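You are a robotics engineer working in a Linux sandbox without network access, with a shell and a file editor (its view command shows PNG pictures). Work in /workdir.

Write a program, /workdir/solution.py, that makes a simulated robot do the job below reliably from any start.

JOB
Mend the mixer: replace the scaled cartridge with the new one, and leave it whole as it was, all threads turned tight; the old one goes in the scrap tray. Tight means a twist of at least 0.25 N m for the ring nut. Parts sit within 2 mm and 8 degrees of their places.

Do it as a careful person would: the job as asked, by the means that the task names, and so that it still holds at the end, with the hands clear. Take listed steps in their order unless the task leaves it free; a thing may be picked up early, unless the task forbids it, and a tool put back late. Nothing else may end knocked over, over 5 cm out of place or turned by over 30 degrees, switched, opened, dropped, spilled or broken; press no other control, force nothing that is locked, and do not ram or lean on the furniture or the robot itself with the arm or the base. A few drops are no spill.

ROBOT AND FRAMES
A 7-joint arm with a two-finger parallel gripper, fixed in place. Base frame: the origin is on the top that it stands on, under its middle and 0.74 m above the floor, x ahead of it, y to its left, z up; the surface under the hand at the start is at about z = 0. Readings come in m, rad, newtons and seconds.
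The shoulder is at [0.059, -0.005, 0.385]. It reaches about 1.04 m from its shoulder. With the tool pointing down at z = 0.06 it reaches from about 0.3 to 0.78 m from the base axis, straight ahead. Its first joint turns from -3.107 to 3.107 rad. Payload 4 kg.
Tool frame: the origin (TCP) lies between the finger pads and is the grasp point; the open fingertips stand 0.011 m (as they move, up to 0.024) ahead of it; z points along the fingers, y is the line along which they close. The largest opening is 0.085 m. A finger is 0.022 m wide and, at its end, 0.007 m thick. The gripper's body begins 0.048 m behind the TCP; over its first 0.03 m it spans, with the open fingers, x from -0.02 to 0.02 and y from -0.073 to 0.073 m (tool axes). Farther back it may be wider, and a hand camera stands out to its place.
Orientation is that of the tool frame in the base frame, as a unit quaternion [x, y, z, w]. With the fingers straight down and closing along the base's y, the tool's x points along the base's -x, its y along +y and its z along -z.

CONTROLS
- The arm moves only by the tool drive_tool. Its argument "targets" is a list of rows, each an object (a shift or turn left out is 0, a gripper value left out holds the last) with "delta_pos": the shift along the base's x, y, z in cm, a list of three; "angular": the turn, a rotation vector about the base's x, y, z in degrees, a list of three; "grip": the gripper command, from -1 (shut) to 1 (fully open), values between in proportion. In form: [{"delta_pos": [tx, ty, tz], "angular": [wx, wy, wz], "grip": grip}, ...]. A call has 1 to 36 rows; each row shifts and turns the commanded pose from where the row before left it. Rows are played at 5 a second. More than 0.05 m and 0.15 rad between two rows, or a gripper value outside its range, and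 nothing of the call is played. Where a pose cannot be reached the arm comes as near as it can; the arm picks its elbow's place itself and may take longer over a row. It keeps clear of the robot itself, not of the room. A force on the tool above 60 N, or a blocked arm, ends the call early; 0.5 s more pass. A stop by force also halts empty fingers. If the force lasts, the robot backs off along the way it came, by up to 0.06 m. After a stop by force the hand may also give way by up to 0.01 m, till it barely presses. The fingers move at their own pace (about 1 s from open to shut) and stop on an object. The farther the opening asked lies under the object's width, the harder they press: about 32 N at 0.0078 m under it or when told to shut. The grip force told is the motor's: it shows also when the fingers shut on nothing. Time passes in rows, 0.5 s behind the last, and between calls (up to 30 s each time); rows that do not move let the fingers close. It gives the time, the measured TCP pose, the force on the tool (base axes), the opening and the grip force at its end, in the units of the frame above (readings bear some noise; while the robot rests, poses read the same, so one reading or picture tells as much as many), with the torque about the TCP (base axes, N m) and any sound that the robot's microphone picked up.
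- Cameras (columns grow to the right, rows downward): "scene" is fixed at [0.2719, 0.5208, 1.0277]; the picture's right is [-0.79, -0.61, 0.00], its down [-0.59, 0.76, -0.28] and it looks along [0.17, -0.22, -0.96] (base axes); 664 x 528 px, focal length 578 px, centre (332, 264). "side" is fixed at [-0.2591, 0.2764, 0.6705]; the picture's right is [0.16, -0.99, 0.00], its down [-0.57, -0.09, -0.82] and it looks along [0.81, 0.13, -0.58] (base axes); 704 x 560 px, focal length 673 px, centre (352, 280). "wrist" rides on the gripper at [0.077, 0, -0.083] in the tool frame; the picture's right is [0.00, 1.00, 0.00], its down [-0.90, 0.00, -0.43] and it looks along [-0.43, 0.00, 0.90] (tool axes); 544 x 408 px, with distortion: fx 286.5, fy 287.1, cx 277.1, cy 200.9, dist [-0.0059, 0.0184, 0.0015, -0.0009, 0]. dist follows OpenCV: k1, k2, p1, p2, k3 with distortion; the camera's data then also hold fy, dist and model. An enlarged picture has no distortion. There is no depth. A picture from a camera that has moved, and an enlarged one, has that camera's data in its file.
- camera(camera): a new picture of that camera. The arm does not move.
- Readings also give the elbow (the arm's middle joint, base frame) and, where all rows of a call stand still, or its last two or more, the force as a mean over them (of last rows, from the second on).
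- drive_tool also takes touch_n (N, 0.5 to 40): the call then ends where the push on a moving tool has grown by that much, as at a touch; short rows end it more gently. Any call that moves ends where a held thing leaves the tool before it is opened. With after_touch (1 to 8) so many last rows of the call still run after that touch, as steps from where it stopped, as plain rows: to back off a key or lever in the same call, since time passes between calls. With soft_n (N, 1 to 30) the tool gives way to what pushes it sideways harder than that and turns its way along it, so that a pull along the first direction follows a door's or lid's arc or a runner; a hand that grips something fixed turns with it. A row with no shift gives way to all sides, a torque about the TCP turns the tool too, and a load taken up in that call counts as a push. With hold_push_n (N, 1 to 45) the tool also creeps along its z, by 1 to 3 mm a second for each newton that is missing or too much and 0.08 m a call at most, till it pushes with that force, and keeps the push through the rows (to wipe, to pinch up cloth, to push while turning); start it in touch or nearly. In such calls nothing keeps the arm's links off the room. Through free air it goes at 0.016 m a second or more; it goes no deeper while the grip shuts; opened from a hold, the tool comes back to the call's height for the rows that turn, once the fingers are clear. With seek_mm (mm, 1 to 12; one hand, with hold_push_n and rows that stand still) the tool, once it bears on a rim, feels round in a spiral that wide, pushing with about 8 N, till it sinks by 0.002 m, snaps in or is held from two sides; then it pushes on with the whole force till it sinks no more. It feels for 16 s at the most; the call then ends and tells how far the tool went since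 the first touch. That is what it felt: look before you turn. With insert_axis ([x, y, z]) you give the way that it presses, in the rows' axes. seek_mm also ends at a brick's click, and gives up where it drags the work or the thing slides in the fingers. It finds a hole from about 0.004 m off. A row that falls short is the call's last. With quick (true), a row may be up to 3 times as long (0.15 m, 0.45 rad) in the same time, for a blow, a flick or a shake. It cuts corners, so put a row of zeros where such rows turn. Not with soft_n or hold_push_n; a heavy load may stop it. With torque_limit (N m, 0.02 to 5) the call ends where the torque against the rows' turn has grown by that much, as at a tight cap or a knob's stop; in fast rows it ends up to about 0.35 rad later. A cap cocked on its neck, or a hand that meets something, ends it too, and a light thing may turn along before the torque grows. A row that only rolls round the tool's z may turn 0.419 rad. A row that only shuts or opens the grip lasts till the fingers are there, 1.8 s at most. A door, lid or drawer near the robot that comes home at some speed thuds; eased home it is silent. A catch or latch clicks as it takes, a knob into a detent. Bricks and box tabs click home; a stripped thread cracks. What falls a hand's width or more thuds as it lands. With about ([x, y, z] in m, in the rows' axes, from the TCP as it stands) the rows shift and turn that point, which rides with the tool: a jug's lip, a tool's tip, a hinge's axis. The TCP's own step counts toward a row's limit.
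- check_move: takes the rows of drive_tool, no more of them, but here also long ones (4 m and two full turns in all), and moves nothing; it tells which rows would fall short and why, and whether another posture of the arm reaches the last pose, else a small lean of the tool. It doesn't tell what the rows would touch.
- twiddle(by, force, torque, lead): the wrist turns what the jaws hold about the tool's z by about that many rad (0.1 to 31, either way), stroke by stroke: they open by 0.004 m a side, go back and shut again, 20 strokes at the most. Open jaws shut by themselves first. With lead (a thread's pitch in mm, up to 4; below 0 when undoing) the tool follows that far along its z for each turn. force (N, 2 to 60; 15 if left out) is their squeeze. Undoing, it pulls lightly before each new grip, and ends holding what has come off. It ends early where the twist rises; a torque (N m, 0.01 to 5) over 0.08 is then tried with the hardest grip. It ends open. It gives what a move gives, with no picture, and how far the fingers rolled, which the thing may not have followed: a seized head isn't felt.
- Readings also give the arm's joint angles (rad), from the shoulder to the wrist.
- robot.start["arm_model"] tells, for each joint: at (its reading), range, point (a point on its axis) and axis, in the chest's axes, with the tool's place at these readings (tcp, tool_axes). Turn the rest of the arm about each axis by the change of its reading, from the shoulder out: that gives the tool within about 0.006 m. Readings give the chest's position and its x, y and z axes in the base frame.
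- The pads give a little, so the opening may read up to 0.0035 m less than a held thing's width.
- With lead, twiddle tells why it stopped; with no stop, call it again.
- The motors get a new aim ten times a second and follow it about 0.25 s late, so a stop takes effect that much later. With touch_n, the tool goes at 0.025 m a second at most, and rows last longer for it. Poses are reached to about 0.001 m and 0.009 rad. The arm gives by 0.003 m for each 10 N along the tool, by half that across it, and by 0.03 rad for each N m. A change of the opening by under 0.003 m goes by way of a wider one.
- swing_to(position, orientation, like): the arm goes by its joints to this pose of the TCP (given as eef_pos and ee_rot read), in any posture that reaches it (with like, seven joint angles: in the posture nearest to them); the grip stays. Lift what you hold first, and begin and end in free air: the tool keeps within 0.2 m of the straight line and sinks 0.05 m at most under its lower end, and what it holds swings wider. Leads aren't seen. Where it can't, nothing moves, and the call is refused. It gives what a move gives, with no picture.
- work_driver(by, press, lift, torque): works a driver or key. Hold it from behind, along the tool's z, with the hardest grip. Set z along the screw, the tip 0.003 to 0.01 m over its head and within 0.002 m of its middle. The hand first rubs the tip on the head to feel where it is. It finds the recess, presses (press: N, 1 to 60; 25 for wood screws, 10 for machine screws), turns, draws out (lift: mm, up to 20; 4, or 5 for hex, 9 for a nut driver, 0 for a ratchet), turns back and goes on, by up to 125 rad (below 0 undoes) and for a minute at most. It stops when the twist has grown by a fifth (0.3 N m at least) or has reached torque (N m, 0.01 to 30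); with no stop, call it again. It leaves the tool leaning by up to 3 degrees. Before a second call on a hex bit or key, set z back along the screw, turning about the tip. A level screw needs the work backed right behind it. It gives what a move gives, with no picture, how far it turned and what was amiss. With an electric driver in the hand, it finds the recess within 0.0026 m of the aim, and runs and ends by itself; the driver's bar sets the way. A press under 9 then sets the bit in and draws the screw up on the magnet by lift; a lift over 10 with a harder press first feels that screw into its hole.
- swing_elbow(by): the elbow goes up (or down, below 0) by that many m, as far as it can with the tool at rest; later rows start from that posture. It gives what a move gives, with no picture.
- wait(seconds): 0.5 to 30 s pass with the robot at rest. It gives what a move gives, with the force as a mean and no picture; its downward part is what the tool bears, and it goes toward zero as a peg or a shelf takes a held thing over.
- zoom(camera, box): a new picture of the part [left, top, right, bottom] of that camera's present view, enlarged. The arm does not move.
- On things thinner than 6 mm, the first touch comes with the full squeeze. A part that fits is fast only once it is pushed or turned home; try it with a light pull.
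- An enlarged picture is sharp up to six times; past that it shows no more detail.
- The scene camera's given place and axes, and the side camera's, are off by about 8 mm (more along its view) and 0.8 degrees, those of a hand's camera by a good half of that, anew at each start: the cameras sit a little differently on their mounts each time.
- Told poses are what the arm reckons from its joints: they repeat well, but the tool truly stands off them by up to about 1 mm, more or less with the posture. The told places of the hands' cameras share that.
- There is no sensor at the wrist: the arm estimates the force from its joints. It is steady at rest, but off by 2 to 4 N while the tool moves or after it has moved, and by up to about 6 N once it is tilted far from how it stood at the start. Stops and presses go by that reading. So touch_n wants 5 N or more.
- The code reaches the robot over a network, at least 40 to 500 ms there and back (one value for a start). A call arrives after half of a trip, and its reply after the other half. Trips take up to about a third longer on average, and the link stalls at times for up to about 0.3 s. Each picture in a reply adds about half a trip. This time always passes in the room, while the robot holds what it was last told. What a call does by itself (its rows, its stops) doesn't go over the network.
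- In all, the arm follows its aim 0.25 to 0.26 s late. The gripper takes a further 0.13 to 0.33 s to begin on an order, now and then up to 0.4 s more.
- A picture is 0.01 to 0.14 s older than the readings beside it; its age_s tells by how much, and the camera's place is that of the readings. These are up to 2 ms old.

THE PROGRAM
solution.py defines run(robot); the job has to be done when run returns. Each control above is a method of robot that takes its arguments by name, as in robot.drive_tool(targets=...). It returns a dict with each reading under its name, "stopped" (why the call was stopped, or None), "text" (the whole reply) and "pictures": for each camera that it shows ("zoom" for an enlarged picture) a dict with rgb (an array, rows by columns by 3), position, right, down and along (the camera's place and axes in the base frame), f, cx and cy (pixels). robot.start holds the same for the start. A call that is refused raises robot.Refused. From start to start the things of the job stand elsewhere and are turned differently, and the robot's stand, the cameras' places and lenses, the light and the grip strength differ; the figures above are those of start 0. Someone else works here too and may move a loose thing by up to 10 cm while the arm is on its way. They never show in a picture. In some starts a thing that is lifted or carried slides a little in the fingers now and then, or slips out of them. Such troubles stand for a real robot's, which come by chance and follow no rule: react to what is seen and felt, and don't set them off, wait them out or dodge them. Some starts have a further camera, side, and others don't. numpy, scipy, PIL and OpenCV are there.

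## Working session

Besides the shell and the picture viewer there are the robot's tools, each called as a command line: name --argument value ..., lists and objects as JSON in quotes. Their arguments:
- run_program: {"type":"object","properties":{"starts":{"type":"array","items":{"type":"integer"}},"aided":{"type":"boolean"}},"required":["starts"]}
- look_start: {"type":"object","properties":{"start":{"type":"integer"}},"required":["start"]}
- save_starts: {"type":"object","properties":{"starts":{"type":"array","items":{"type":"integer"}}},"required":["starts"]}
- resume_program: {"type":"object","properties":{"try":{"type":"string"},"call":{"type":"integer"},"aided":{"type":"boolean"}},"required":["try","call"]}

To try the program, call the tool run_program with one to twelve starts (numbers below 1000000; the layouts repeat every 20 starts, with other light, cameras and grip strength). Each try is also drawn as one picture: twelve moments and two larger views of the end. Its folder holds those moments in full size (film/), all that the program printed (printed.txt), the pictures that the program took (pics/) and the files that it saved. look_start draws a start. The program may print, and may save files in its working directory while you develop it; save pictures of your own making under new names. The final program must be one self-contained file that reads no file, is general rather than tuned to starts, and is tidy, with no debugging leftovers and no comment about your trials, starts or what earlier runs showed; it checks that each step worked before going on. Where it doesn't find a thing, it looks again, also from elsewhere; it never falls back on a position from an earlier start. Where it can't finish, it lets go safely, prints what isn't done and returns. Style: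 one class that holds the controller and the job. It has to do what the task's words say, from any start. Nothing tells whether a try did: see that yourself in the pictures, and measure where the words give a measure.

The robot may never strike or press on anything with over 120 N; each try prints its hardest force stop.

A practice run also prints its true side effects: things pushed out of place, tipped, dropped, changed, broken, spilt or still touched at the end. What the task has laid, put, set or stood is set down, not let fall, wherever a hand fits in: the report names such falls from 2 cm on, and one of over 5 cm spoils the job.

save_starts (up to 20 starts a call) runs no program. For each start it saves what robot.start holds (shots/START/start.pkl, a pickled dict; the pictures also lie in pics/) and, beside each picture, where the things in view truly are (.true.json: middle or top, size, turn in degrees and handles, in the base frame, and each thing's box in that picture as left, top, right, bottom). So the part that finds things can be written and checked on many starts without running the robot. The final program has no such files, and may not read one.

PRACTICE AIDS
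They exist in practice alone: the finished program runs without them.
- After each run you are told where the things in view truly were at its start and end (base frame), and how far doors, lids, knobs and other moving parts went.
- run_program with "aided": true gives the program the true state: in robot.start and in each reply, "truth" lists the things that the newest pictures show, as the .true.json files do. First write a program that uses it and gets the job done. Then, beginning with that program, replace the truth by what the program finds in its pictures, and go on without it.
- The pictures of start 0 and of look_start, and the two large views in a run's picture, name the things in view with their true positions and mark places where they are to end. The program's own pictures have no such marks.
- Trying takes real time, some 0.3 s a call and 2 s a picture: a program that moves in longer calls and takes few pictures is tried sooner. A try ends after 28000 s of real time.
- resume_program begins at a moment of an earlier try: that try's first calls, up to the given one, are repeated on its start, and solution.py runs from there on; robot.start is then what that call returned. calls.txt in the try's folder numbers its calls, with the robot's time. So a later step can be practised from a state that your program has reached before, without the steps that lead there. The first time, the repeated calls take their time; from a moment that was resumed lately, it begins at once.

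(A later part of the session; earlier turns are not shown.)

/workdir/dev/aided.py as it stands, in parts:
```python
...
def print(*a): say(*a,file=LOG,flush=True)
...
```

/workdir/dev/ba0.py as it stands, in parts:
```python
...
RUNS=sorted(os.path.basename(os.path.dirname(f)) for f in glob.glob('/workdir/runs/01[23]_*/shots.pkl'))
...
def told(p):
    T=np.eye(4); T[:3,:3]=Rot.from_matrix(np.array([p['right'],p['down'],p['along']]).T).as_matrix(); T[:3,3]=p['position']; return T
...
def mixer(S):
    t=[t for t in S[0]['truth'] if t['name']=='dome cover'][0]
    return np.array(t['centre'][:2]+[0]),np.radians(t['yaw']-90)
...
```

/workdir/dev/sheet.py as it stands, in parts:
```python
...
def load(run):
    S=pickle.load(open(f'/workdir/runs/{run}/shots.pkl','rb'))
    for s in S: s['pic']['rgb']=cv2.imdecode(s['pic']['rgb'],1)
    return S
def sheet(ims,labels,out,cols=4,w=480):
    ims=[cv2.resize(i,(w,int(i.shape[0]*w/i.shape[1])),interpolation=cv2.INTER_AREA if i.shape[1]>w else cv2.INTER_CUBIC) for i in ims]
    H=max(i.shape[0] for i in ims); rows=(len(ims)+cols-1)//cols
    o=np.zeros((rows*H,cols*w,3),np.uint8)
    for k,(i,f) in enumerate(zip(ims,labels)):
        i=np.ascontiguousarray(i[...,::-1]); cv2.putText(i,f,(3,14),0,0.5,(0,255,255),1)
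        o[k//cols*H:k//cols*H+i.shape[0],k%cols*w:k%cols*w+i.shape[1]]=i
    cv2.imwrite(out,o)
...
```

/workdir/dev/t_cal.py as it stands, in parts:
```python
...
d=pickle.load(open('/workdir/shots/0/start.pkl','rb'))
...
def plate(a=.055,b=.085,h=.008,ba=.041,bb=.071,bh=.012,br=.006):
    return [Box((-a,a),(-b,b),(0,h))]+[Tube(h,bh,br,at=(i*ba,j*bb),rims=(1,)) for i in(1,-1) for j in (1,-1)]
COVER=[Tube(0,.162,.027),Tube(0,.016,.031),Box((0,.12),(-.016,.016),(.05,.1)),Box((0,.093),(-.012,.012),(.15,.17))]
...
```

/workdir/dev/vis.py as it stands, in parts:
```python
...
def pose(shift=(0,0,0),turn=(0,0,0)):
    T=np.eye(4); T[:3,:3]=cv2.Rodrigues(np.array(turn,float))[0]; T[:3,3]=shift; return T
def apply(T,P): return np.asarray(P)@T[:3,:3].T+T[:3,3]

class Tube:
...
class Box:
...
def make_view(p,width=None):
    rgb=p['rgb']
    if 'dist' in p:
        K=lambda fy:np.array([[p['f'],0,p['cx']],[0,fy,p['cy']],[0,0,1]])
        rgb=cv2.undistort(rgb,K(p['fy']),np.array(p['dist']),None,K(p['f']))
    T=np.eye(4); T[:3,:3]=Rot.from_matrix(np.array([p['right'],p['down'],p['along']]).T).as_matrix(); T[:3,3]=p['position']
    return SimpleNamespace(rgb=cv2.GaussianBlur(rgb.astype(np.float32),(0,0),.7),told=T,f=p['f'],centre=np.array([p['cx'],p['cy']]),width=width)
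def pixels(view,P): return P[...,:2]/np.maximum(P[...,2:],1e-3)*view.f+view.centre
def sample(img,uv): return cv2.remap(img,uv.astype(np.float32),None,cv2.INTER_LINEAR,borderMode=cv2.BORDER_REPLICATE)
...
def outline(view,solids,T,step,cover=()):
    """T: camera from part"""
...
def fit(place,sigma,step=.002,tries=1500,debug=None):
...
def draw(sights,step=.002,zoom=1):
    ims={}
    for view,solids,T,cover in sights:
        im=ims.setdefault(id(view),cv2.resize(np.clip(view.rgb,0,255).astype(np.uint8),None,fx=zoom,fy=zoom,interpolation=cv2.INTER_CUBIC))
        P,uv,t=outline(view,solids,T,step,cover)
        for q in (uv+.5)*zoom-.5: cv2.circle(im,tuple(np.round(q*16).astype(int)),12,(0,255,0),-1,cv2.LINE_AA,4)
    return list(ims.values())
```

View /workdir/pics/sheet.png

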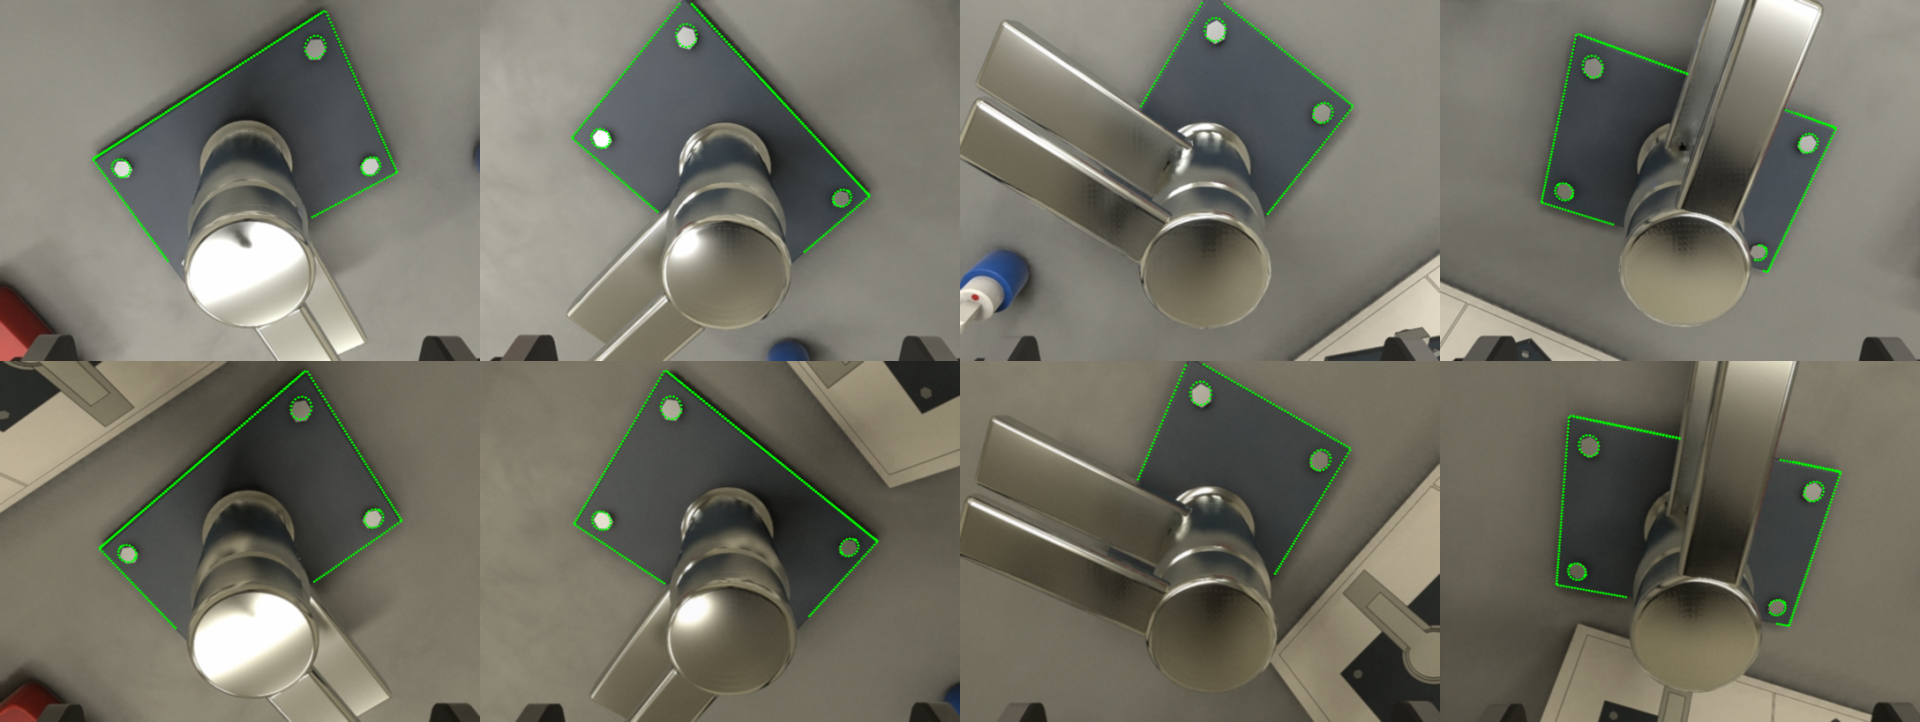

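```bash
cd /workdir/dev; cat > t_geo.py <<'E'
from t_cal import *
from scipy.optimize import minimize
DATA=[]
for run in RUNS:
    S=load(run); C,a=mixer(S); M=pose(C,[0,0,a])
    V=[make_view(s['pic'],s['width']) for s in S if s['tag'] in('calib','high','mounted lever','gripped lever','gripped dome','gripped old','mounted nut')]
    place=lambda x:[(v,plate(),inv(v.told@pose(x[:3],x[3:6]))@M@pose([x[6],x[7],0],[0,0,x[8]]),COVER) for v in V]
    x,sc=fit(place,[.004,.004,.008]+[.007]*3+[.002,.002,.01],step=.004)
    DATA.append([run,M,V,x])
# point correspondences on bolts -> exact BA
def bolts(v,T):
    out=[]
    for i in (1,-1):
        for j in (1,-1):
            c=np.array([i*.041,j*.071,.012]); P,uv,t=outline(v,[Tube(.008,.012,.009,at=c[:2],rims=(1,))],T,.002,COVER)
            if len(P)<26: continue
            g=np.mgrid[-.01:.01:81j,-.01:.01:81j]; Q=np.stack([g[0],g[1],0*g[0]],-1)+c
            im=sample(v.rgb,pixels(v,apply(T,Q)))[...,0]; r=np.hypot(*g)
            hi=np.median(im[r<.003]); lo=np.median(im[(r>.008)&(r<.01)])
            w=(im>(hi+lo)/2)&(r<.0085); cc=(Q*w[...,None]).sum((0,1))/w.sum()
            out.append((i,j,pixels(v,apply(T,cc)),np.sqrt(w.sum()/np.pi)*.00025))
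    return out
OBS=[]
for n,(run,M,V,x) in enumerate(DATA):
    for v in V:
        T=inv(v.told@pose(x[:3],x[3:6]))@M@pose([x[6],x[7],0],[0,0,x[8]])
        OBS+=[(n,v,*b) for b in bolts(v,T)]
print(len(OBS),'radius',np.median([o[5] for o in OBS]))
def res(p,usef):
    g=p[:3]; X=p[3:].reshape(-1,10); out=[]
    for n,v,i,j,uv,r in OBS:
        x=X[n]; T=inv(v.told@pose(x[:3],x[3:6]))@DATA[n][1]@pose([x[6],x[7],0],[0,0,x[8]]); q=apply(T,[i*g[0],j*g[1],g[2]])
        out+=list((q[:2]/q[2]*v.f*(1+x[9]*usef)+v.centre-uv)/v.f*q[2]/.0003)
    return np.r_[out,(X/[.004,.004,.008,.007,.007,.007,.002,.002,.01,.02]).ravel()]
for usef in (0,1):
    p0=np.r_[.041,.071,.012,np.ravel([np.r_[d[3],0] for d in DATA])]
    r=least_squares(res,p0,args=(usef,),x_scale=.01,loss='soft_l1',max_nfev=12)
    print(r.x[:3],np.sqrt(np.mean(r.fun[:len(OBS)*2]**2))*.3,'mm')
    X=r.x[3:].reshape(-1,10); print((X*[1000,1000,1000,57.3,57.3,57.3,1000,1000,57.3,100]).round(2))
E
time python t_geo.py
```

```text
375 radius 0.005561990836336137
[0.04   0.07   0.0147] 0.13376725068062445 mm
[[ -2.33   1.08   7.22  -0.34  -0.01  -0.02   0.15   1.13  -0.05   0.  ]
 [ -3.01  -0.09   7.3    0.08  -0.49   0.22   0.11  -0.88   0.04   0.  ]
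 [  4.06  -2.67  12.18   0.09  -0.15  -0.26  -0.65  -0.49  -0.15   0.  ]
 [ -2.19  -2.44  -3.33   0.2    0.84   0.27   0.3   -1.02   0.     0.  ]
 [  2.    -1.96 -13.74  -0.04  -0.23  -0.03  -0.14   0.27   0.3   -0.  ]
 [ -5.85   0.06   5.33  -0.16   0.21  -0.03   0.3    0.    -0.33  -0.  ]
 [  1.3    3.05  -5.52   0.08   0.08   0.02   0.01  -0.45  -0.07  -0.  ]
 [ -1.21  -1.55   1.54  -0.13   0.45   0.04  -0.09   0.29  -0.23   0.  ]
 [ -0.8    5.33  -2.66  -0.13   0.17   0.07  -0.01  -0.65   0.09   0.  ]
 [ -0.84   2.74   3.61  -0.17   0.45  -0.02  -0.5   -0.21  -0.24  -0.  ]
 [ -0.54   1.98  -0.86   0.16   0.25   0.08  -0.97   0.36  -0.11   0.  ]
 [ -4.76   2.62  -3.97  -0.42   0.05   0.13   0.17   0.41   0.1    0.  ]
 [  1.6    1.95   8.78  -0.35   0.39   0.12   0.17  -1.06  -0.04  -0.  ]
 [  4.82  -2.13   3.83   0.06   0.44   0.05   0.2   -0.15  -0.14   0.  ]
 [ -1.36  -2.44  12.41  -0.07   0.08   0.18  -0.63   1.     0.22  -0.  ]
 [ -4.45  -2.36  -2.35  -0.48   0.05   0.05   0.35  -0.2   -0.03   0.  ]]
[0.0399 0.0699 0.0149] 0.13211107085110355 mm
[[ -2.33   1.15   7.67  -0.32  -0.01  -0.01   0.16   1.13  -0.05  -0.04]
 [ -3.01   0.31   6.39   0.17  -0.49   0.22   0.11  -0.88   0.04   0.49]
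 [  4.06  -2.36  11.52   0.16  -0.15  -0.26  -0.65  -0.5   -0.16   0.39]
 [ -2.17  -2.2   -3.62   0.25   0.84   0.27   0.3   -1.01  -0.     0.24]
 [  2.    -1.65 -14.33   0.02  -0.23  -0.03  -0.15   0.27   0.3    0.34]
 [ -5.84   0.24   5.3   -0.12   0.21  -0.03   0.3   -0.    -0.33   0.16]
 [  1.29   3.35  -6.13   0.14   0.09   0.02   0.01  -0.45  -0.07   0.36]
 [ -1.22  -1.22   0.81  -0.06   0.45   0.04  -0.09   0.28  -0.23   0.4 ]
 [ -0.8    5.56  -2.96  -0.08   0.17   0.07  -0.01  -0.65   0.09   0.25]
 [ -0.84   2.92   3.59  -0.13   0.45  -0.02  -0.49  -0.21  -0.24   0.14]
 [ -0.54   2.18  -1.     0.2    0.25   0.08  -0.97   0.36  -0.11   0.19]
 [ -4.76   2.97  -4.76  -0.34   0.06   0.13   0.16   0.4    0.09   0.43]
 [  1.59   2.2    8.39  -0.29   0.39   0.12   0.16  -1.06  -0.04   0.29]
 [  4.8   -1.91   3.62   0.11   0.44   0.05   0.2   -0.15  -0.14   0.22]
 [ -1.36  -2.15  11.83  -0.01   0.09   0.18  -0.64   0.99   0.22   0.35]
 [ -4.44  -1.97  -3.29  -0.4    0.05   0.05   0.34  -0.2   -0.03   0.48]]
real	0m41.094s
user	0m43.855s
sys	0m0.597s
```

```bash
cd /workdir/dev; cat >> t_geo.py <<'E'
    if not usef: pickle.dump({d[0]:(pose(x[:3],x[3:6]),d[1]@pose([x[6],x[7],0],[0,0,x[8]])) for d,x in zip(DATA,X)},open('cal.pkl','wb')); break
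E
python t_geo.py >/dev/null; cat > t_rz.py <<'E'
from t_cal import *
CAL=pickle.load(open('cal.pkl','rb'))
def rzmap(tags,z0,z1,rmax=.033):
    rs=np.arange(.004,rmax,.00025); zs=np.arange(z1,z0,-.00025); acc=np.zeros((len(zs),len(rs))); n=0
    a=np.linspace(0,2*np.pi,72,endpoint=False)
    for run in RUNS:
        D,M=CAL[run]
        for s in load(run):
            if s['tag'] not in tags: continue
            v=make_view(s['pic'],s['width']); T=inv(v.told@D)@M
            P=np.stack(np.broadcast_arrays(rs[None,:,None]*np.cos(a),rs[None,:,None]*np.sin(a),zs[:,None,None]),-1)
            uv=pixels(v,apply(T,P)); t=np.roll(uv,-1,2)-np.roll(uv,1,2); t/=norm(t,axis=-1,keepdims=True)
            gx=cv2.Sobel(v.rgb,-1,1,0)/8; gy=cv2.Sobel(v.rgb,-1,0,1)/8; mag=np.sqrt((gx**2+gy**2).sum(2)); mx=cv2.dilate(mag,np.ones((7,7)))+2.5
            u=uv.reshape(len(zs),-1,2); t=t.reshape(len(zs),-1,2)
            X=sample(gx/mx[...,None],u); Y=sample(gy/mx[...,None],u)
            gn=norm(X*t[...,1:]-Y*t[...,:1],axis=-1); gt=norm(X*t[...,:1]+Y*t[...,1:],axis=-1)
            acc+=np.clip(gn-2*gt,0,None).reshape(len(zs),len(rs),-1).mean(2); n+=1
    acc/=n
    pk=(acc==ndimage.maximum_filter(acc,7))&(acc>.4*acc.max())
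    print(tags,[(round(rs[j]*1000,2),round(zs[i]*1000,2),round(acc[i,j],2)) for i,j in zip(*np.nonzero(pk))])
    im=cv2.applyColorMap((acc/acc.max()*255).astype(np.uint8),cv2.COLORMAP_INFERNO)[...,::-1]
    return cv2.resize(im,None,fx=3,fy=3,interpolation=cv2.INTER_NEAREST)
np.set_printoptions(legacy='1.25')
ims=[rzmap(('calib','mounted lever'),.09,.17),rzmap(('mounted dome','seated dome'),.09,.17),rzmap(('mounted nut','tight nut'),.09,.17),rzmap(('seated new',),.09,.17),rzmap(('calib',),-.03,.05,.033)]
sheet(ims,['lever','dome','nut','new','foot'],'/workdir/pics/sheet.png',5,348)
E
time python t_rz.py
```

```text
('calib', 'mounted lever') [(21.5, 162.75, 0.29), (23.0, 160.5, 0.29), (23.5, 132.0, 0.19), (23.5, 125.0, 0.12), (26.5, 116.5, 0.19)]
('mounted dome', 'seated dome') [(18.5, 133.5, 0.14), (13.0, 131.0, 0.34), (12.5, 129.5, 0.32), (21.25, 129.25, 0.17), (23.5, 125.5, 0.33), (26.5, 120.0, 0.2), (26.5, 117.25, 0.21), (26.0, 108.75, 0.16)]
('mounted nut', 'tight nut') [(4.5, 152.5, 0.16), (11.5, 132.25, 0.16), (10.75, 130.75, 0.12), (12.5, 129.5, 0.28), (11.25, 126.25, 0.15), (14.0, 126.25, 0.15), (12.5, 126.0, 0.14), (13.5, 124.5, 0.14), (15.0, 124.5, 0.14), (12.5, 123.75, 0.14), (7.25, 122.25, 0.12), (13.0, 119.0, 0.2), (12.25, 116.0, 0.19), (23.5, 115.75, 0.16), (11.0, 112.25, 0.15), (9.5, 109.5, 0.13), (10.5, 108.75, 0.13), (28.25, 106.75, 0.11), (8.25, 105.25, 0.12), (7.5, 103.25, 0.11), (6.75, 101.25, 0.12), (26.25, 98.25, 0.25)]
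('seated new',) [(12.5, 130.0, 0.18), (12.5, 127.25, 0.17), (18.0, 113.0, 0.28), (12.5, 112.5, 0.17), (18.5, 111.25, 0.3), (20.5, 107.75, 0.27), (19.25, 107.5, 0.4), (21.0, 106.0, 0.25), (21.0, 99.25, 0.22), (26.5, 97.5, 0.4), (20.5, 90.75, 0.18)]
('calib',) [(26.0, 39.75, 0.16), (25.75, 38.0, 0.17), (30.25, 15.25, 0.3)]
real	1m17.766s
user	1m13.366s
sys	0m7.601s
```

View /workdir/pics/sheet.png

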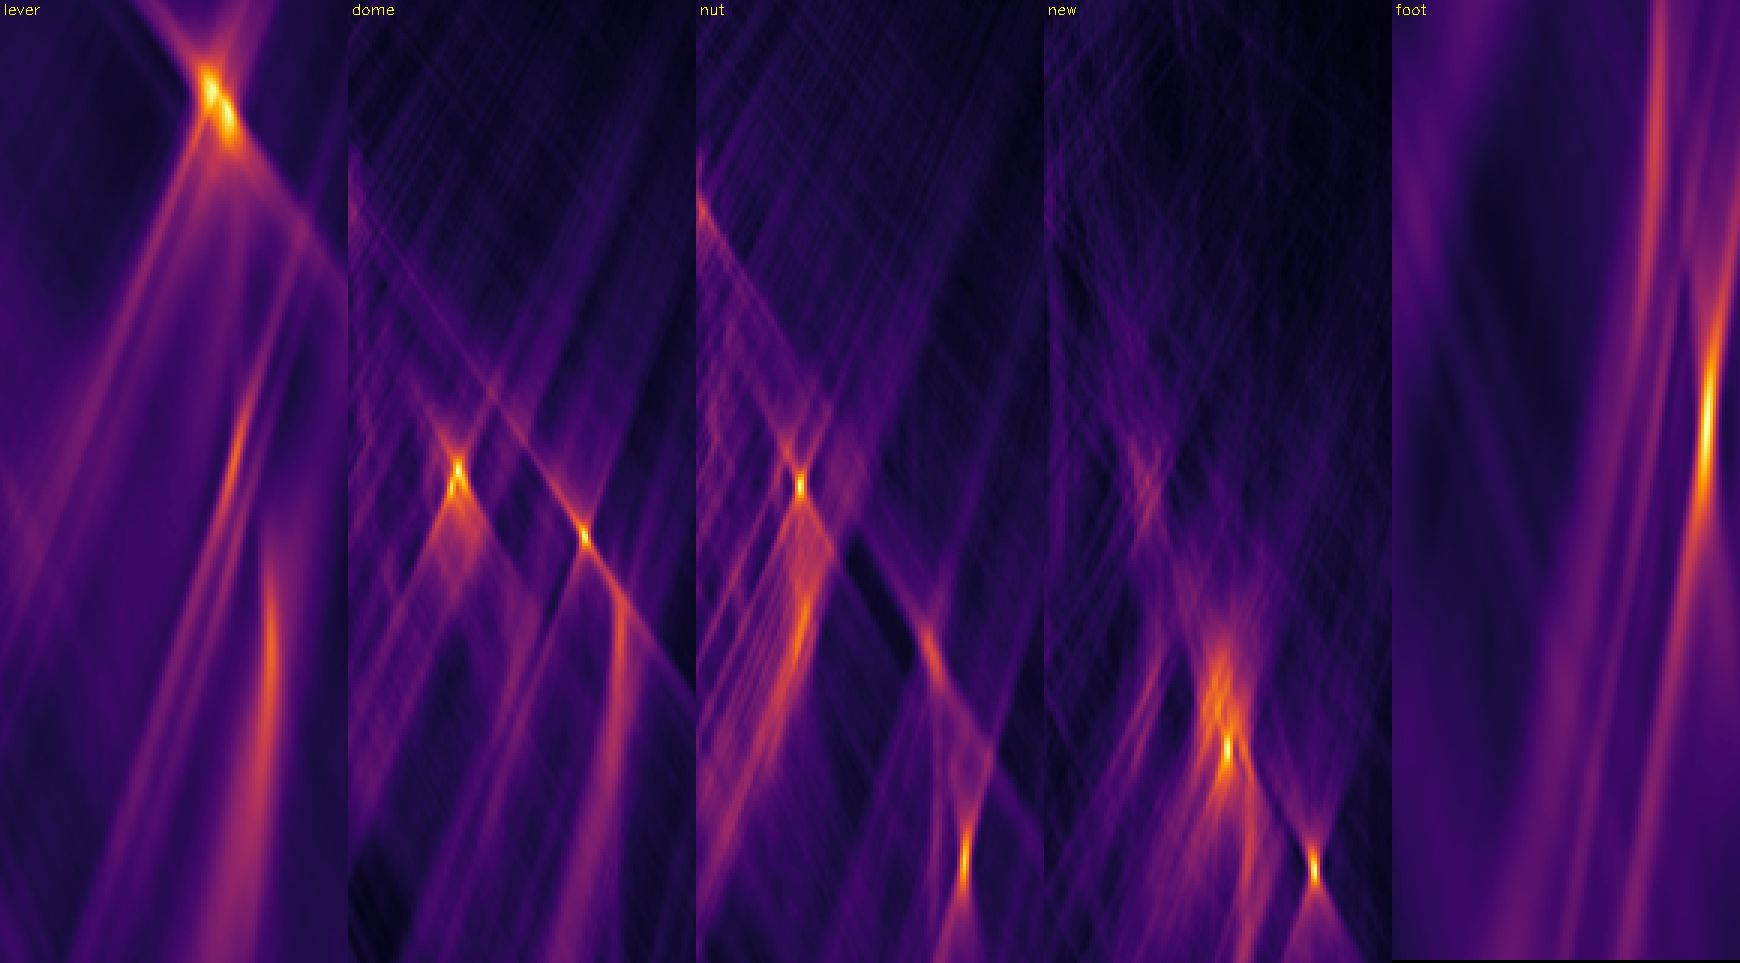

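```bash
cd /workdir/dev; cat > models.py <<'E'
from vis import *
PLATE=[Box((-.055,.055),(-.085,.085),(0,.01))]+[Tube(.01,.0147,.0056,at=(i*.04,j*.07),rims=(1,)) for i in(1,-1) for j in (1,-1)]
BODY=[Tube(.01,.0155,.0303,rims=(1,)),Tube(.01,.098,.026,rims=(1,)),Box((0,.115),(-.015,.015),(.055,.072))]
SHAPE={
'lever':[Tube(0,.0295,.0235),Tube(.0295,.032,.0235,.0215,rims=(1,)),Box((.02,.09),(-.011,.011),(.022,.031))],
'dome':[Tube(0,.02,.0262,bore=.0245,rims=(0,)),Tube(.02,.0275,.0262,.0235,bore=.022,rims=(1,)),Tube(.0275,.0322,.0235,.0135,bore=.013,rims=(1,))],
'nut':[Tube(0,.0135,.023,bore=.02,rims=(0,)),Tube(.0135,.0175,.023,bore=.013)],
'new':[Tube(.003,.038,.0175),Tube(.038,.0545,.0125,rims=(1,)),Box((-.0045,.0045),(-.0045,.0045),(.0545,.079))],
}
SHAPE['old']=SHAPE['new']
E
cat > t_ov.py <<'E'
from t_cal import *
from models import *
CAL=pickle.load(open('cal.pkl','rb'))
SEAT={'lever':.130,'dome':.098,'nut':.099,'old':.075,'new':.075}
TN={'lever':'tap lever','dome':'dome cover','nut':'ring nut','old':'scaled cartridge','new':'new cartridge','tray':'mixer scrap'}
def true(s,name):
    t=[t for t in s['truth'] if t['name']==TN[name]]
    if not t: return None
    t=t[0]; yaw=np.radians(t['yaw']-90); p=np.array(t['centre'])
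    if name=='lever': p=p-.0333*np.array([np.cos(yaw),np.sin(yaw),0])
    p[2]=t['foot_top_z'][0]
    return pose(p,[0,0,yaw])
def crop(im,view,T,z,half):
    c=apply(T,[0,0,z]); uv=(pixels(view,c)+.5)*2; h=int(half/c[2]*view.f*2)
    return cv2.getRectSubPix(im,(2*h,2*h),tuple(uv.astype(float)))
if __name__=='__main__':
    run=sys.argv[1]; D,M=CAL[run]; ims=[]; lab=[]
    for s in load(run):
        if s['tag'] not in sys.argv[2].split(','): continue
        v=make_view(s['pic'],s['width'])
        if s['tag']=='calib':
            ims+=draw([(v,PLATE+BODY+[Tube(.098,.162,.02)],inv(v.told@D)@M,()),(v,SHAPE['lever'],inv(v.told@D)@M@pose([0,0,.1305]),())],.003,2); lab+=['']; continue
        name=s['tag'].split()[1]; T0=true(s,name)
        place=lambda x:[(v,SHAPE[name],inv(v.told@D)@T0@pose([x[0],x[1],0],[0,0,x[2]]),())]
        x,sc=fit(place,[.002,.002,.01]); print(s['tag'],x*1000,sc)
        ims.append(crop(draw(place(x),.003,2)[0],v,place(x)[0][2],.04 if name=='new' else .02,.045 if name!='lever' else .06)); lab.append(s['tag'])
    sheet(ims,lab,'/workdir/pics/sheet.png',int(sys.argv[3]),1920//int(sys.argv[3]))
E
python t_ov.py 013_start9 calib 2
```

```text
(no output)
```

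View /workdir/pics/sheet.png

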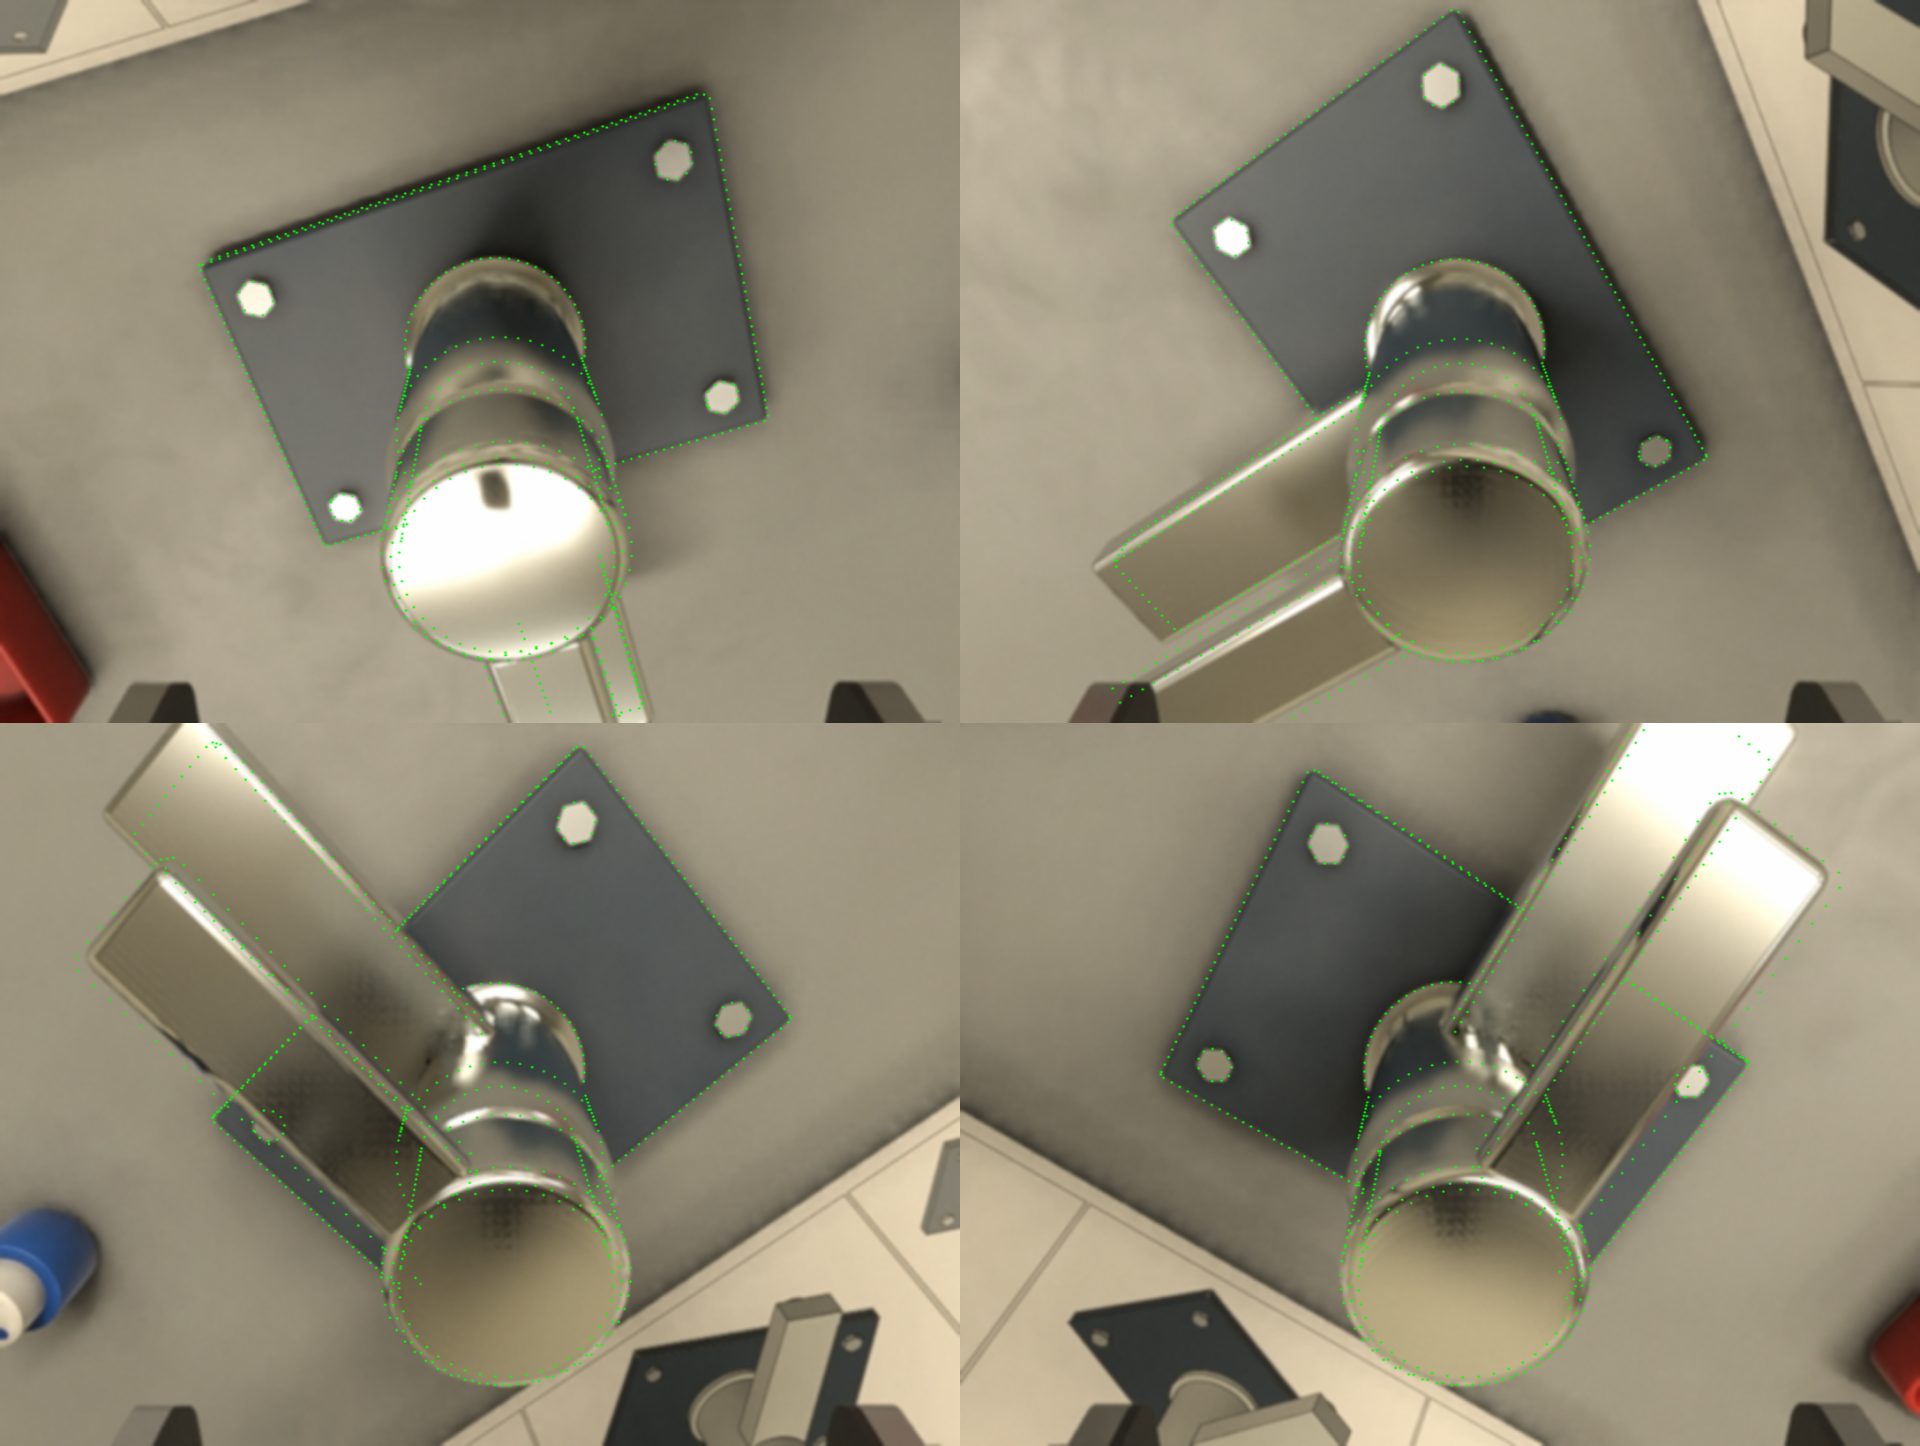

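```bash
cd /workdir/dev; cat > t_yz.py <<'E'
from t_cal import *
CAL=pickle.load(open('cal.pkl','rb'))
VS=[]
for run in RUNS:
    D,M=CAL[run]
    for s in load(run):
        if s['tag'] not in ('calib','high'): continue
        v=make_view(s['pic'],s['width']); T=inv(v.told@D)@M
        gx=cv2.Sobel(v.rgb,-1,1,0)/8; gy=cv2.Sobel(v.rgb,-1,0,1)/8; mag=np.sqrt((gx**2+gy**2).sum(2)); mx=cv2.dilate(mag,np.ones((7,7)))+2.5
        VS.append((v,T,gx/mx[...,None],gy/mx[...,None]))
def lmap(f,A,B,C):
    acc=0
    P=f(*np.broadcast_arrays(A[None,:,None],B[:,None,None],C[None,None,:]))
    for v,T,gx,gy in VS:
        uv=pixels(v,apply(T,P)); t=np.gradient(uv,axis=2); t/=norm(t,axis=-1,keepdims=True)
        u=uv.reshape(len(B),-1,2); t=t.reshape(len(B),-1,2); X=sample(gx,u); Y=sample(gy,u)
        gn=norm(X*t[...,1:]-Y*t[...,:1],axis=-1); gt=norm(X*t[...,:1]+Y*t[...,1:],axis=-1)
        acc=acc+np.clip(gn-2*gt,0,None).reshape(len(B),len(A),-1).mean(2)/len(VS)
    pk=(acc==ndimage.maximum_filter(acc,7))&(acc>.6*acc.max())
    print([(round(A[j]*1000,2),round(B[i]*1000,2),round(acc[i,j],2)) for i,j in zip(*np.nonzero(pk))])
    im=cv2.applyColorMap((acc/acc.max()*255).astype(np.uint8),cv2.COLORMAP_INFERNO)[...,::-1]
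    return im
np.set_printoptions(legacy='1.25')
yz=lambda y,z,x:np.stack([x,y,z],-1); xz=lambda x,z,y:np.stack([x,y,z],-1)
Y=np.arange(-.025,.025,.00025); ims=[]
for xs in ((.028,.045),(.068,.085)): ims.append(lmap(yz,Y,np.arange(.175,.135,-.00025),np.linspace(*xs,8)))
ims.append(lmap(xz,Y+.09,np.arange(.175,.135,-.00025),np.linspace(-.008,.008,8)))
for xs in ((.04,.06),(.09,.11)): ims.append(lmap(yz,Y,np.arange(.09,.05,-.00025),np.linspace(*xs,8)))
ims.append(lmap(xz,Y+.12,np.arange(.09,.05,-.00025),np.linspace(-.012,.012,8)))
ims.append(lmap(yz,Y+.085,np.arange(.03,-.01,-.00025),np.linspace(-.05,.05,20)))
ims.append(lmap(xz,Y+.055,np.arange(.03,-.01,-.00025),np.linspace(-.08,.08,20)))
ims.append(lmap(xz,Y-.055,np.arange(.03,-.01,-.00025),np.linspace(-.08,.08,20)))
sheet(ims,['']*9,'/workdir/pics/sheet.png',3,400)
E
python t_yz.py
```

```text
[(-8.5, 161.0, 0.5), (8.75, 159.75, 0.51), (-10.25, 159.5, 0.39), (11.25, 158.75, 0.34), (-9.5, 157.5, 0.36), (10.75, 155.75, 0.4)]
[(9.0, 162.25, 0.21), (-8.75, 161.5, 0.26), (8.75, 160.75, 0.23), (-8.0, 159.75, 0.21), (10.5, 159.25, 0.22), (-9.75, 158.5, 0.31), (-7.5, 158.5, 0.21), (10.25, 157.0, 0.22), (11.25, 155.25, 0.24), (-10.5, 153.5, 0.21), (-10.0, 152.0, 0.19)]
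[(87.25, 163.5, 0.16), (89.25, 157.75, 0.27), (90.0, 151.5, 0.19)]
[(17.5, 88.5, 0.31), (17.75, 85.5, 0.32), (17.75, 84.0, 0.32), (18.0, 79.25, 0.35), (18.0, 75.0, 0.35), (15.75, 73.25, 0.3), (-15.25, 71.75, 0.23), (-17.25, 69.75, 0.32), (15.75, 68.75, 0.29), (18.0, 67.25, 0.38), (-16.75, 67.0, 0.33), (18.0, 62.75, 0.34), (-15.0, 58.5, 0.26), (18.0, 55.5, 0.25), (-13.25, 50.25, 0.24)]
[(16.0, 80.75, 0.26), (-18.25, 77.25, 0.28), (-16.25, 76.25, 0.32), (-16.0, 75.25, 0.32), (15.5, 74.75, 0.38), (-15.5, 72.5, 0.33), (-17.25, 71.0, 0.36), (15.25, 70.75, 0.39), (17.25, 70.0, 0.29), (-16.75, 68.0, 0.41), (14.75, 67.0, 0.28), (16.75, 66.0, 0.33), (18.5, 66.0, 0.29), (-13.5, 62.75, 0.27), (18.5, 60.75, 0.32), (-18.75, 59.25, 0.3), (-18.5, 58.0, 0.3), (-18.0, 55.0, 0.3), (17.5, 51.75, 0.25), (-17.25, 50.25, 0.27)]
[(124.25, 69.5, 0.37), (123.75, 65.5, 0.25), (124.0, 64.5, 0.25)]
[(81.25, 26.5, 0.32), (82.5, 24.0, 0.32), (82.75, 14.5, 0.37), (85.0, 9.5, 0.48), (87.75, -3.5, 0.32), (89.0, -9.0, 0.32)]
[(55.75, 17.5, 0.18), (55.25, 8.75, 0.3)]
[(-58.0, 14.75, 0.33), (-53.75, 13.0, 0.4), (-58.0, 12.5, 0.33), (-55.25, 8.75, 0.33), (-57.75, 2.25, 0.43), (-64.75, 1.5, 0.27)]
```

View /workdir/pics/sheet.png

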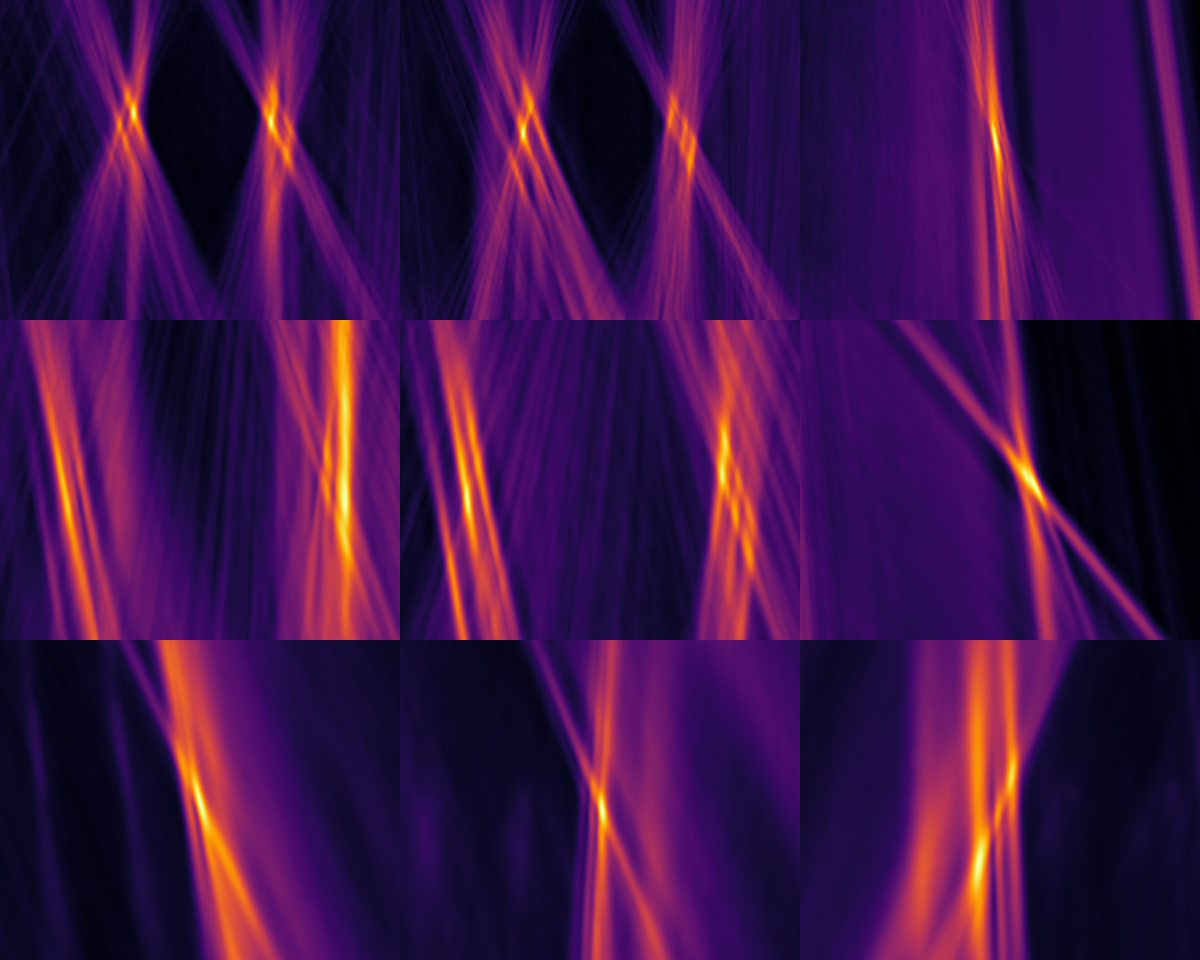

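```bash
cd /workdir/dev; python - <<'E'
import re
s=open('models.py').read()
s=s.replace("Box((0,.115),(-.015,.015),(.055,.072))","Box((0,.1243),(-.017,.017),(.055,.07))").replace("Box((.02,.09),(-.011,.011),(.022,.031))","Box((.02,.0895),(-.0102,.0102),(.0215,.029))")
open('models.py','w').write(s)
E
python t_ov.py 013_start9 "near new,gripped new,near nut,gripped nut,near dome,gripped dome,near lever,gripped lever,search lever,search dome,search nut,search new" 4
```

```text
gripped lever [-0.208   0.427   9.5457] 0.17910115313528166
gripped dome [ 0.1984 -0.0079 -0.0004] 0.15980067912112697
search new [-0.6043 -0.6742  0.2034] 0.17566815108290335
near new [-0.5731 -0.338  -1.6977] 0.195901906884004
gripped new [-0.4387 -0.467   0.132 ] 0.19481164471940945
search nut [-0.6614 -0.4149  0.0003] 0.2241985616413915
near nut [-0.7615 -0.412  -0.0025] 0.1622779424348579
gripped nut [-0.6906 -0.611  -0.0009] 0.1861813832021503
search dome [ 0.7395  0.3549 -0.0002] 0.17668930206248457
near dome [ 0.566  -0.0166  0.0005] 0.2085382760301117
gripped dome [ 0.4777 -0.2347  0.0008] 0.18242912376827847
search lever [-0.6661  0.848  -3.5758] 0.1676623850248575
near lever [ 0.0031 -0.1997 17.3991] 0.15888653214301704
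gripped lever [ 0.9192 -0.5142 -7.3846] 0.16585182600687223
```

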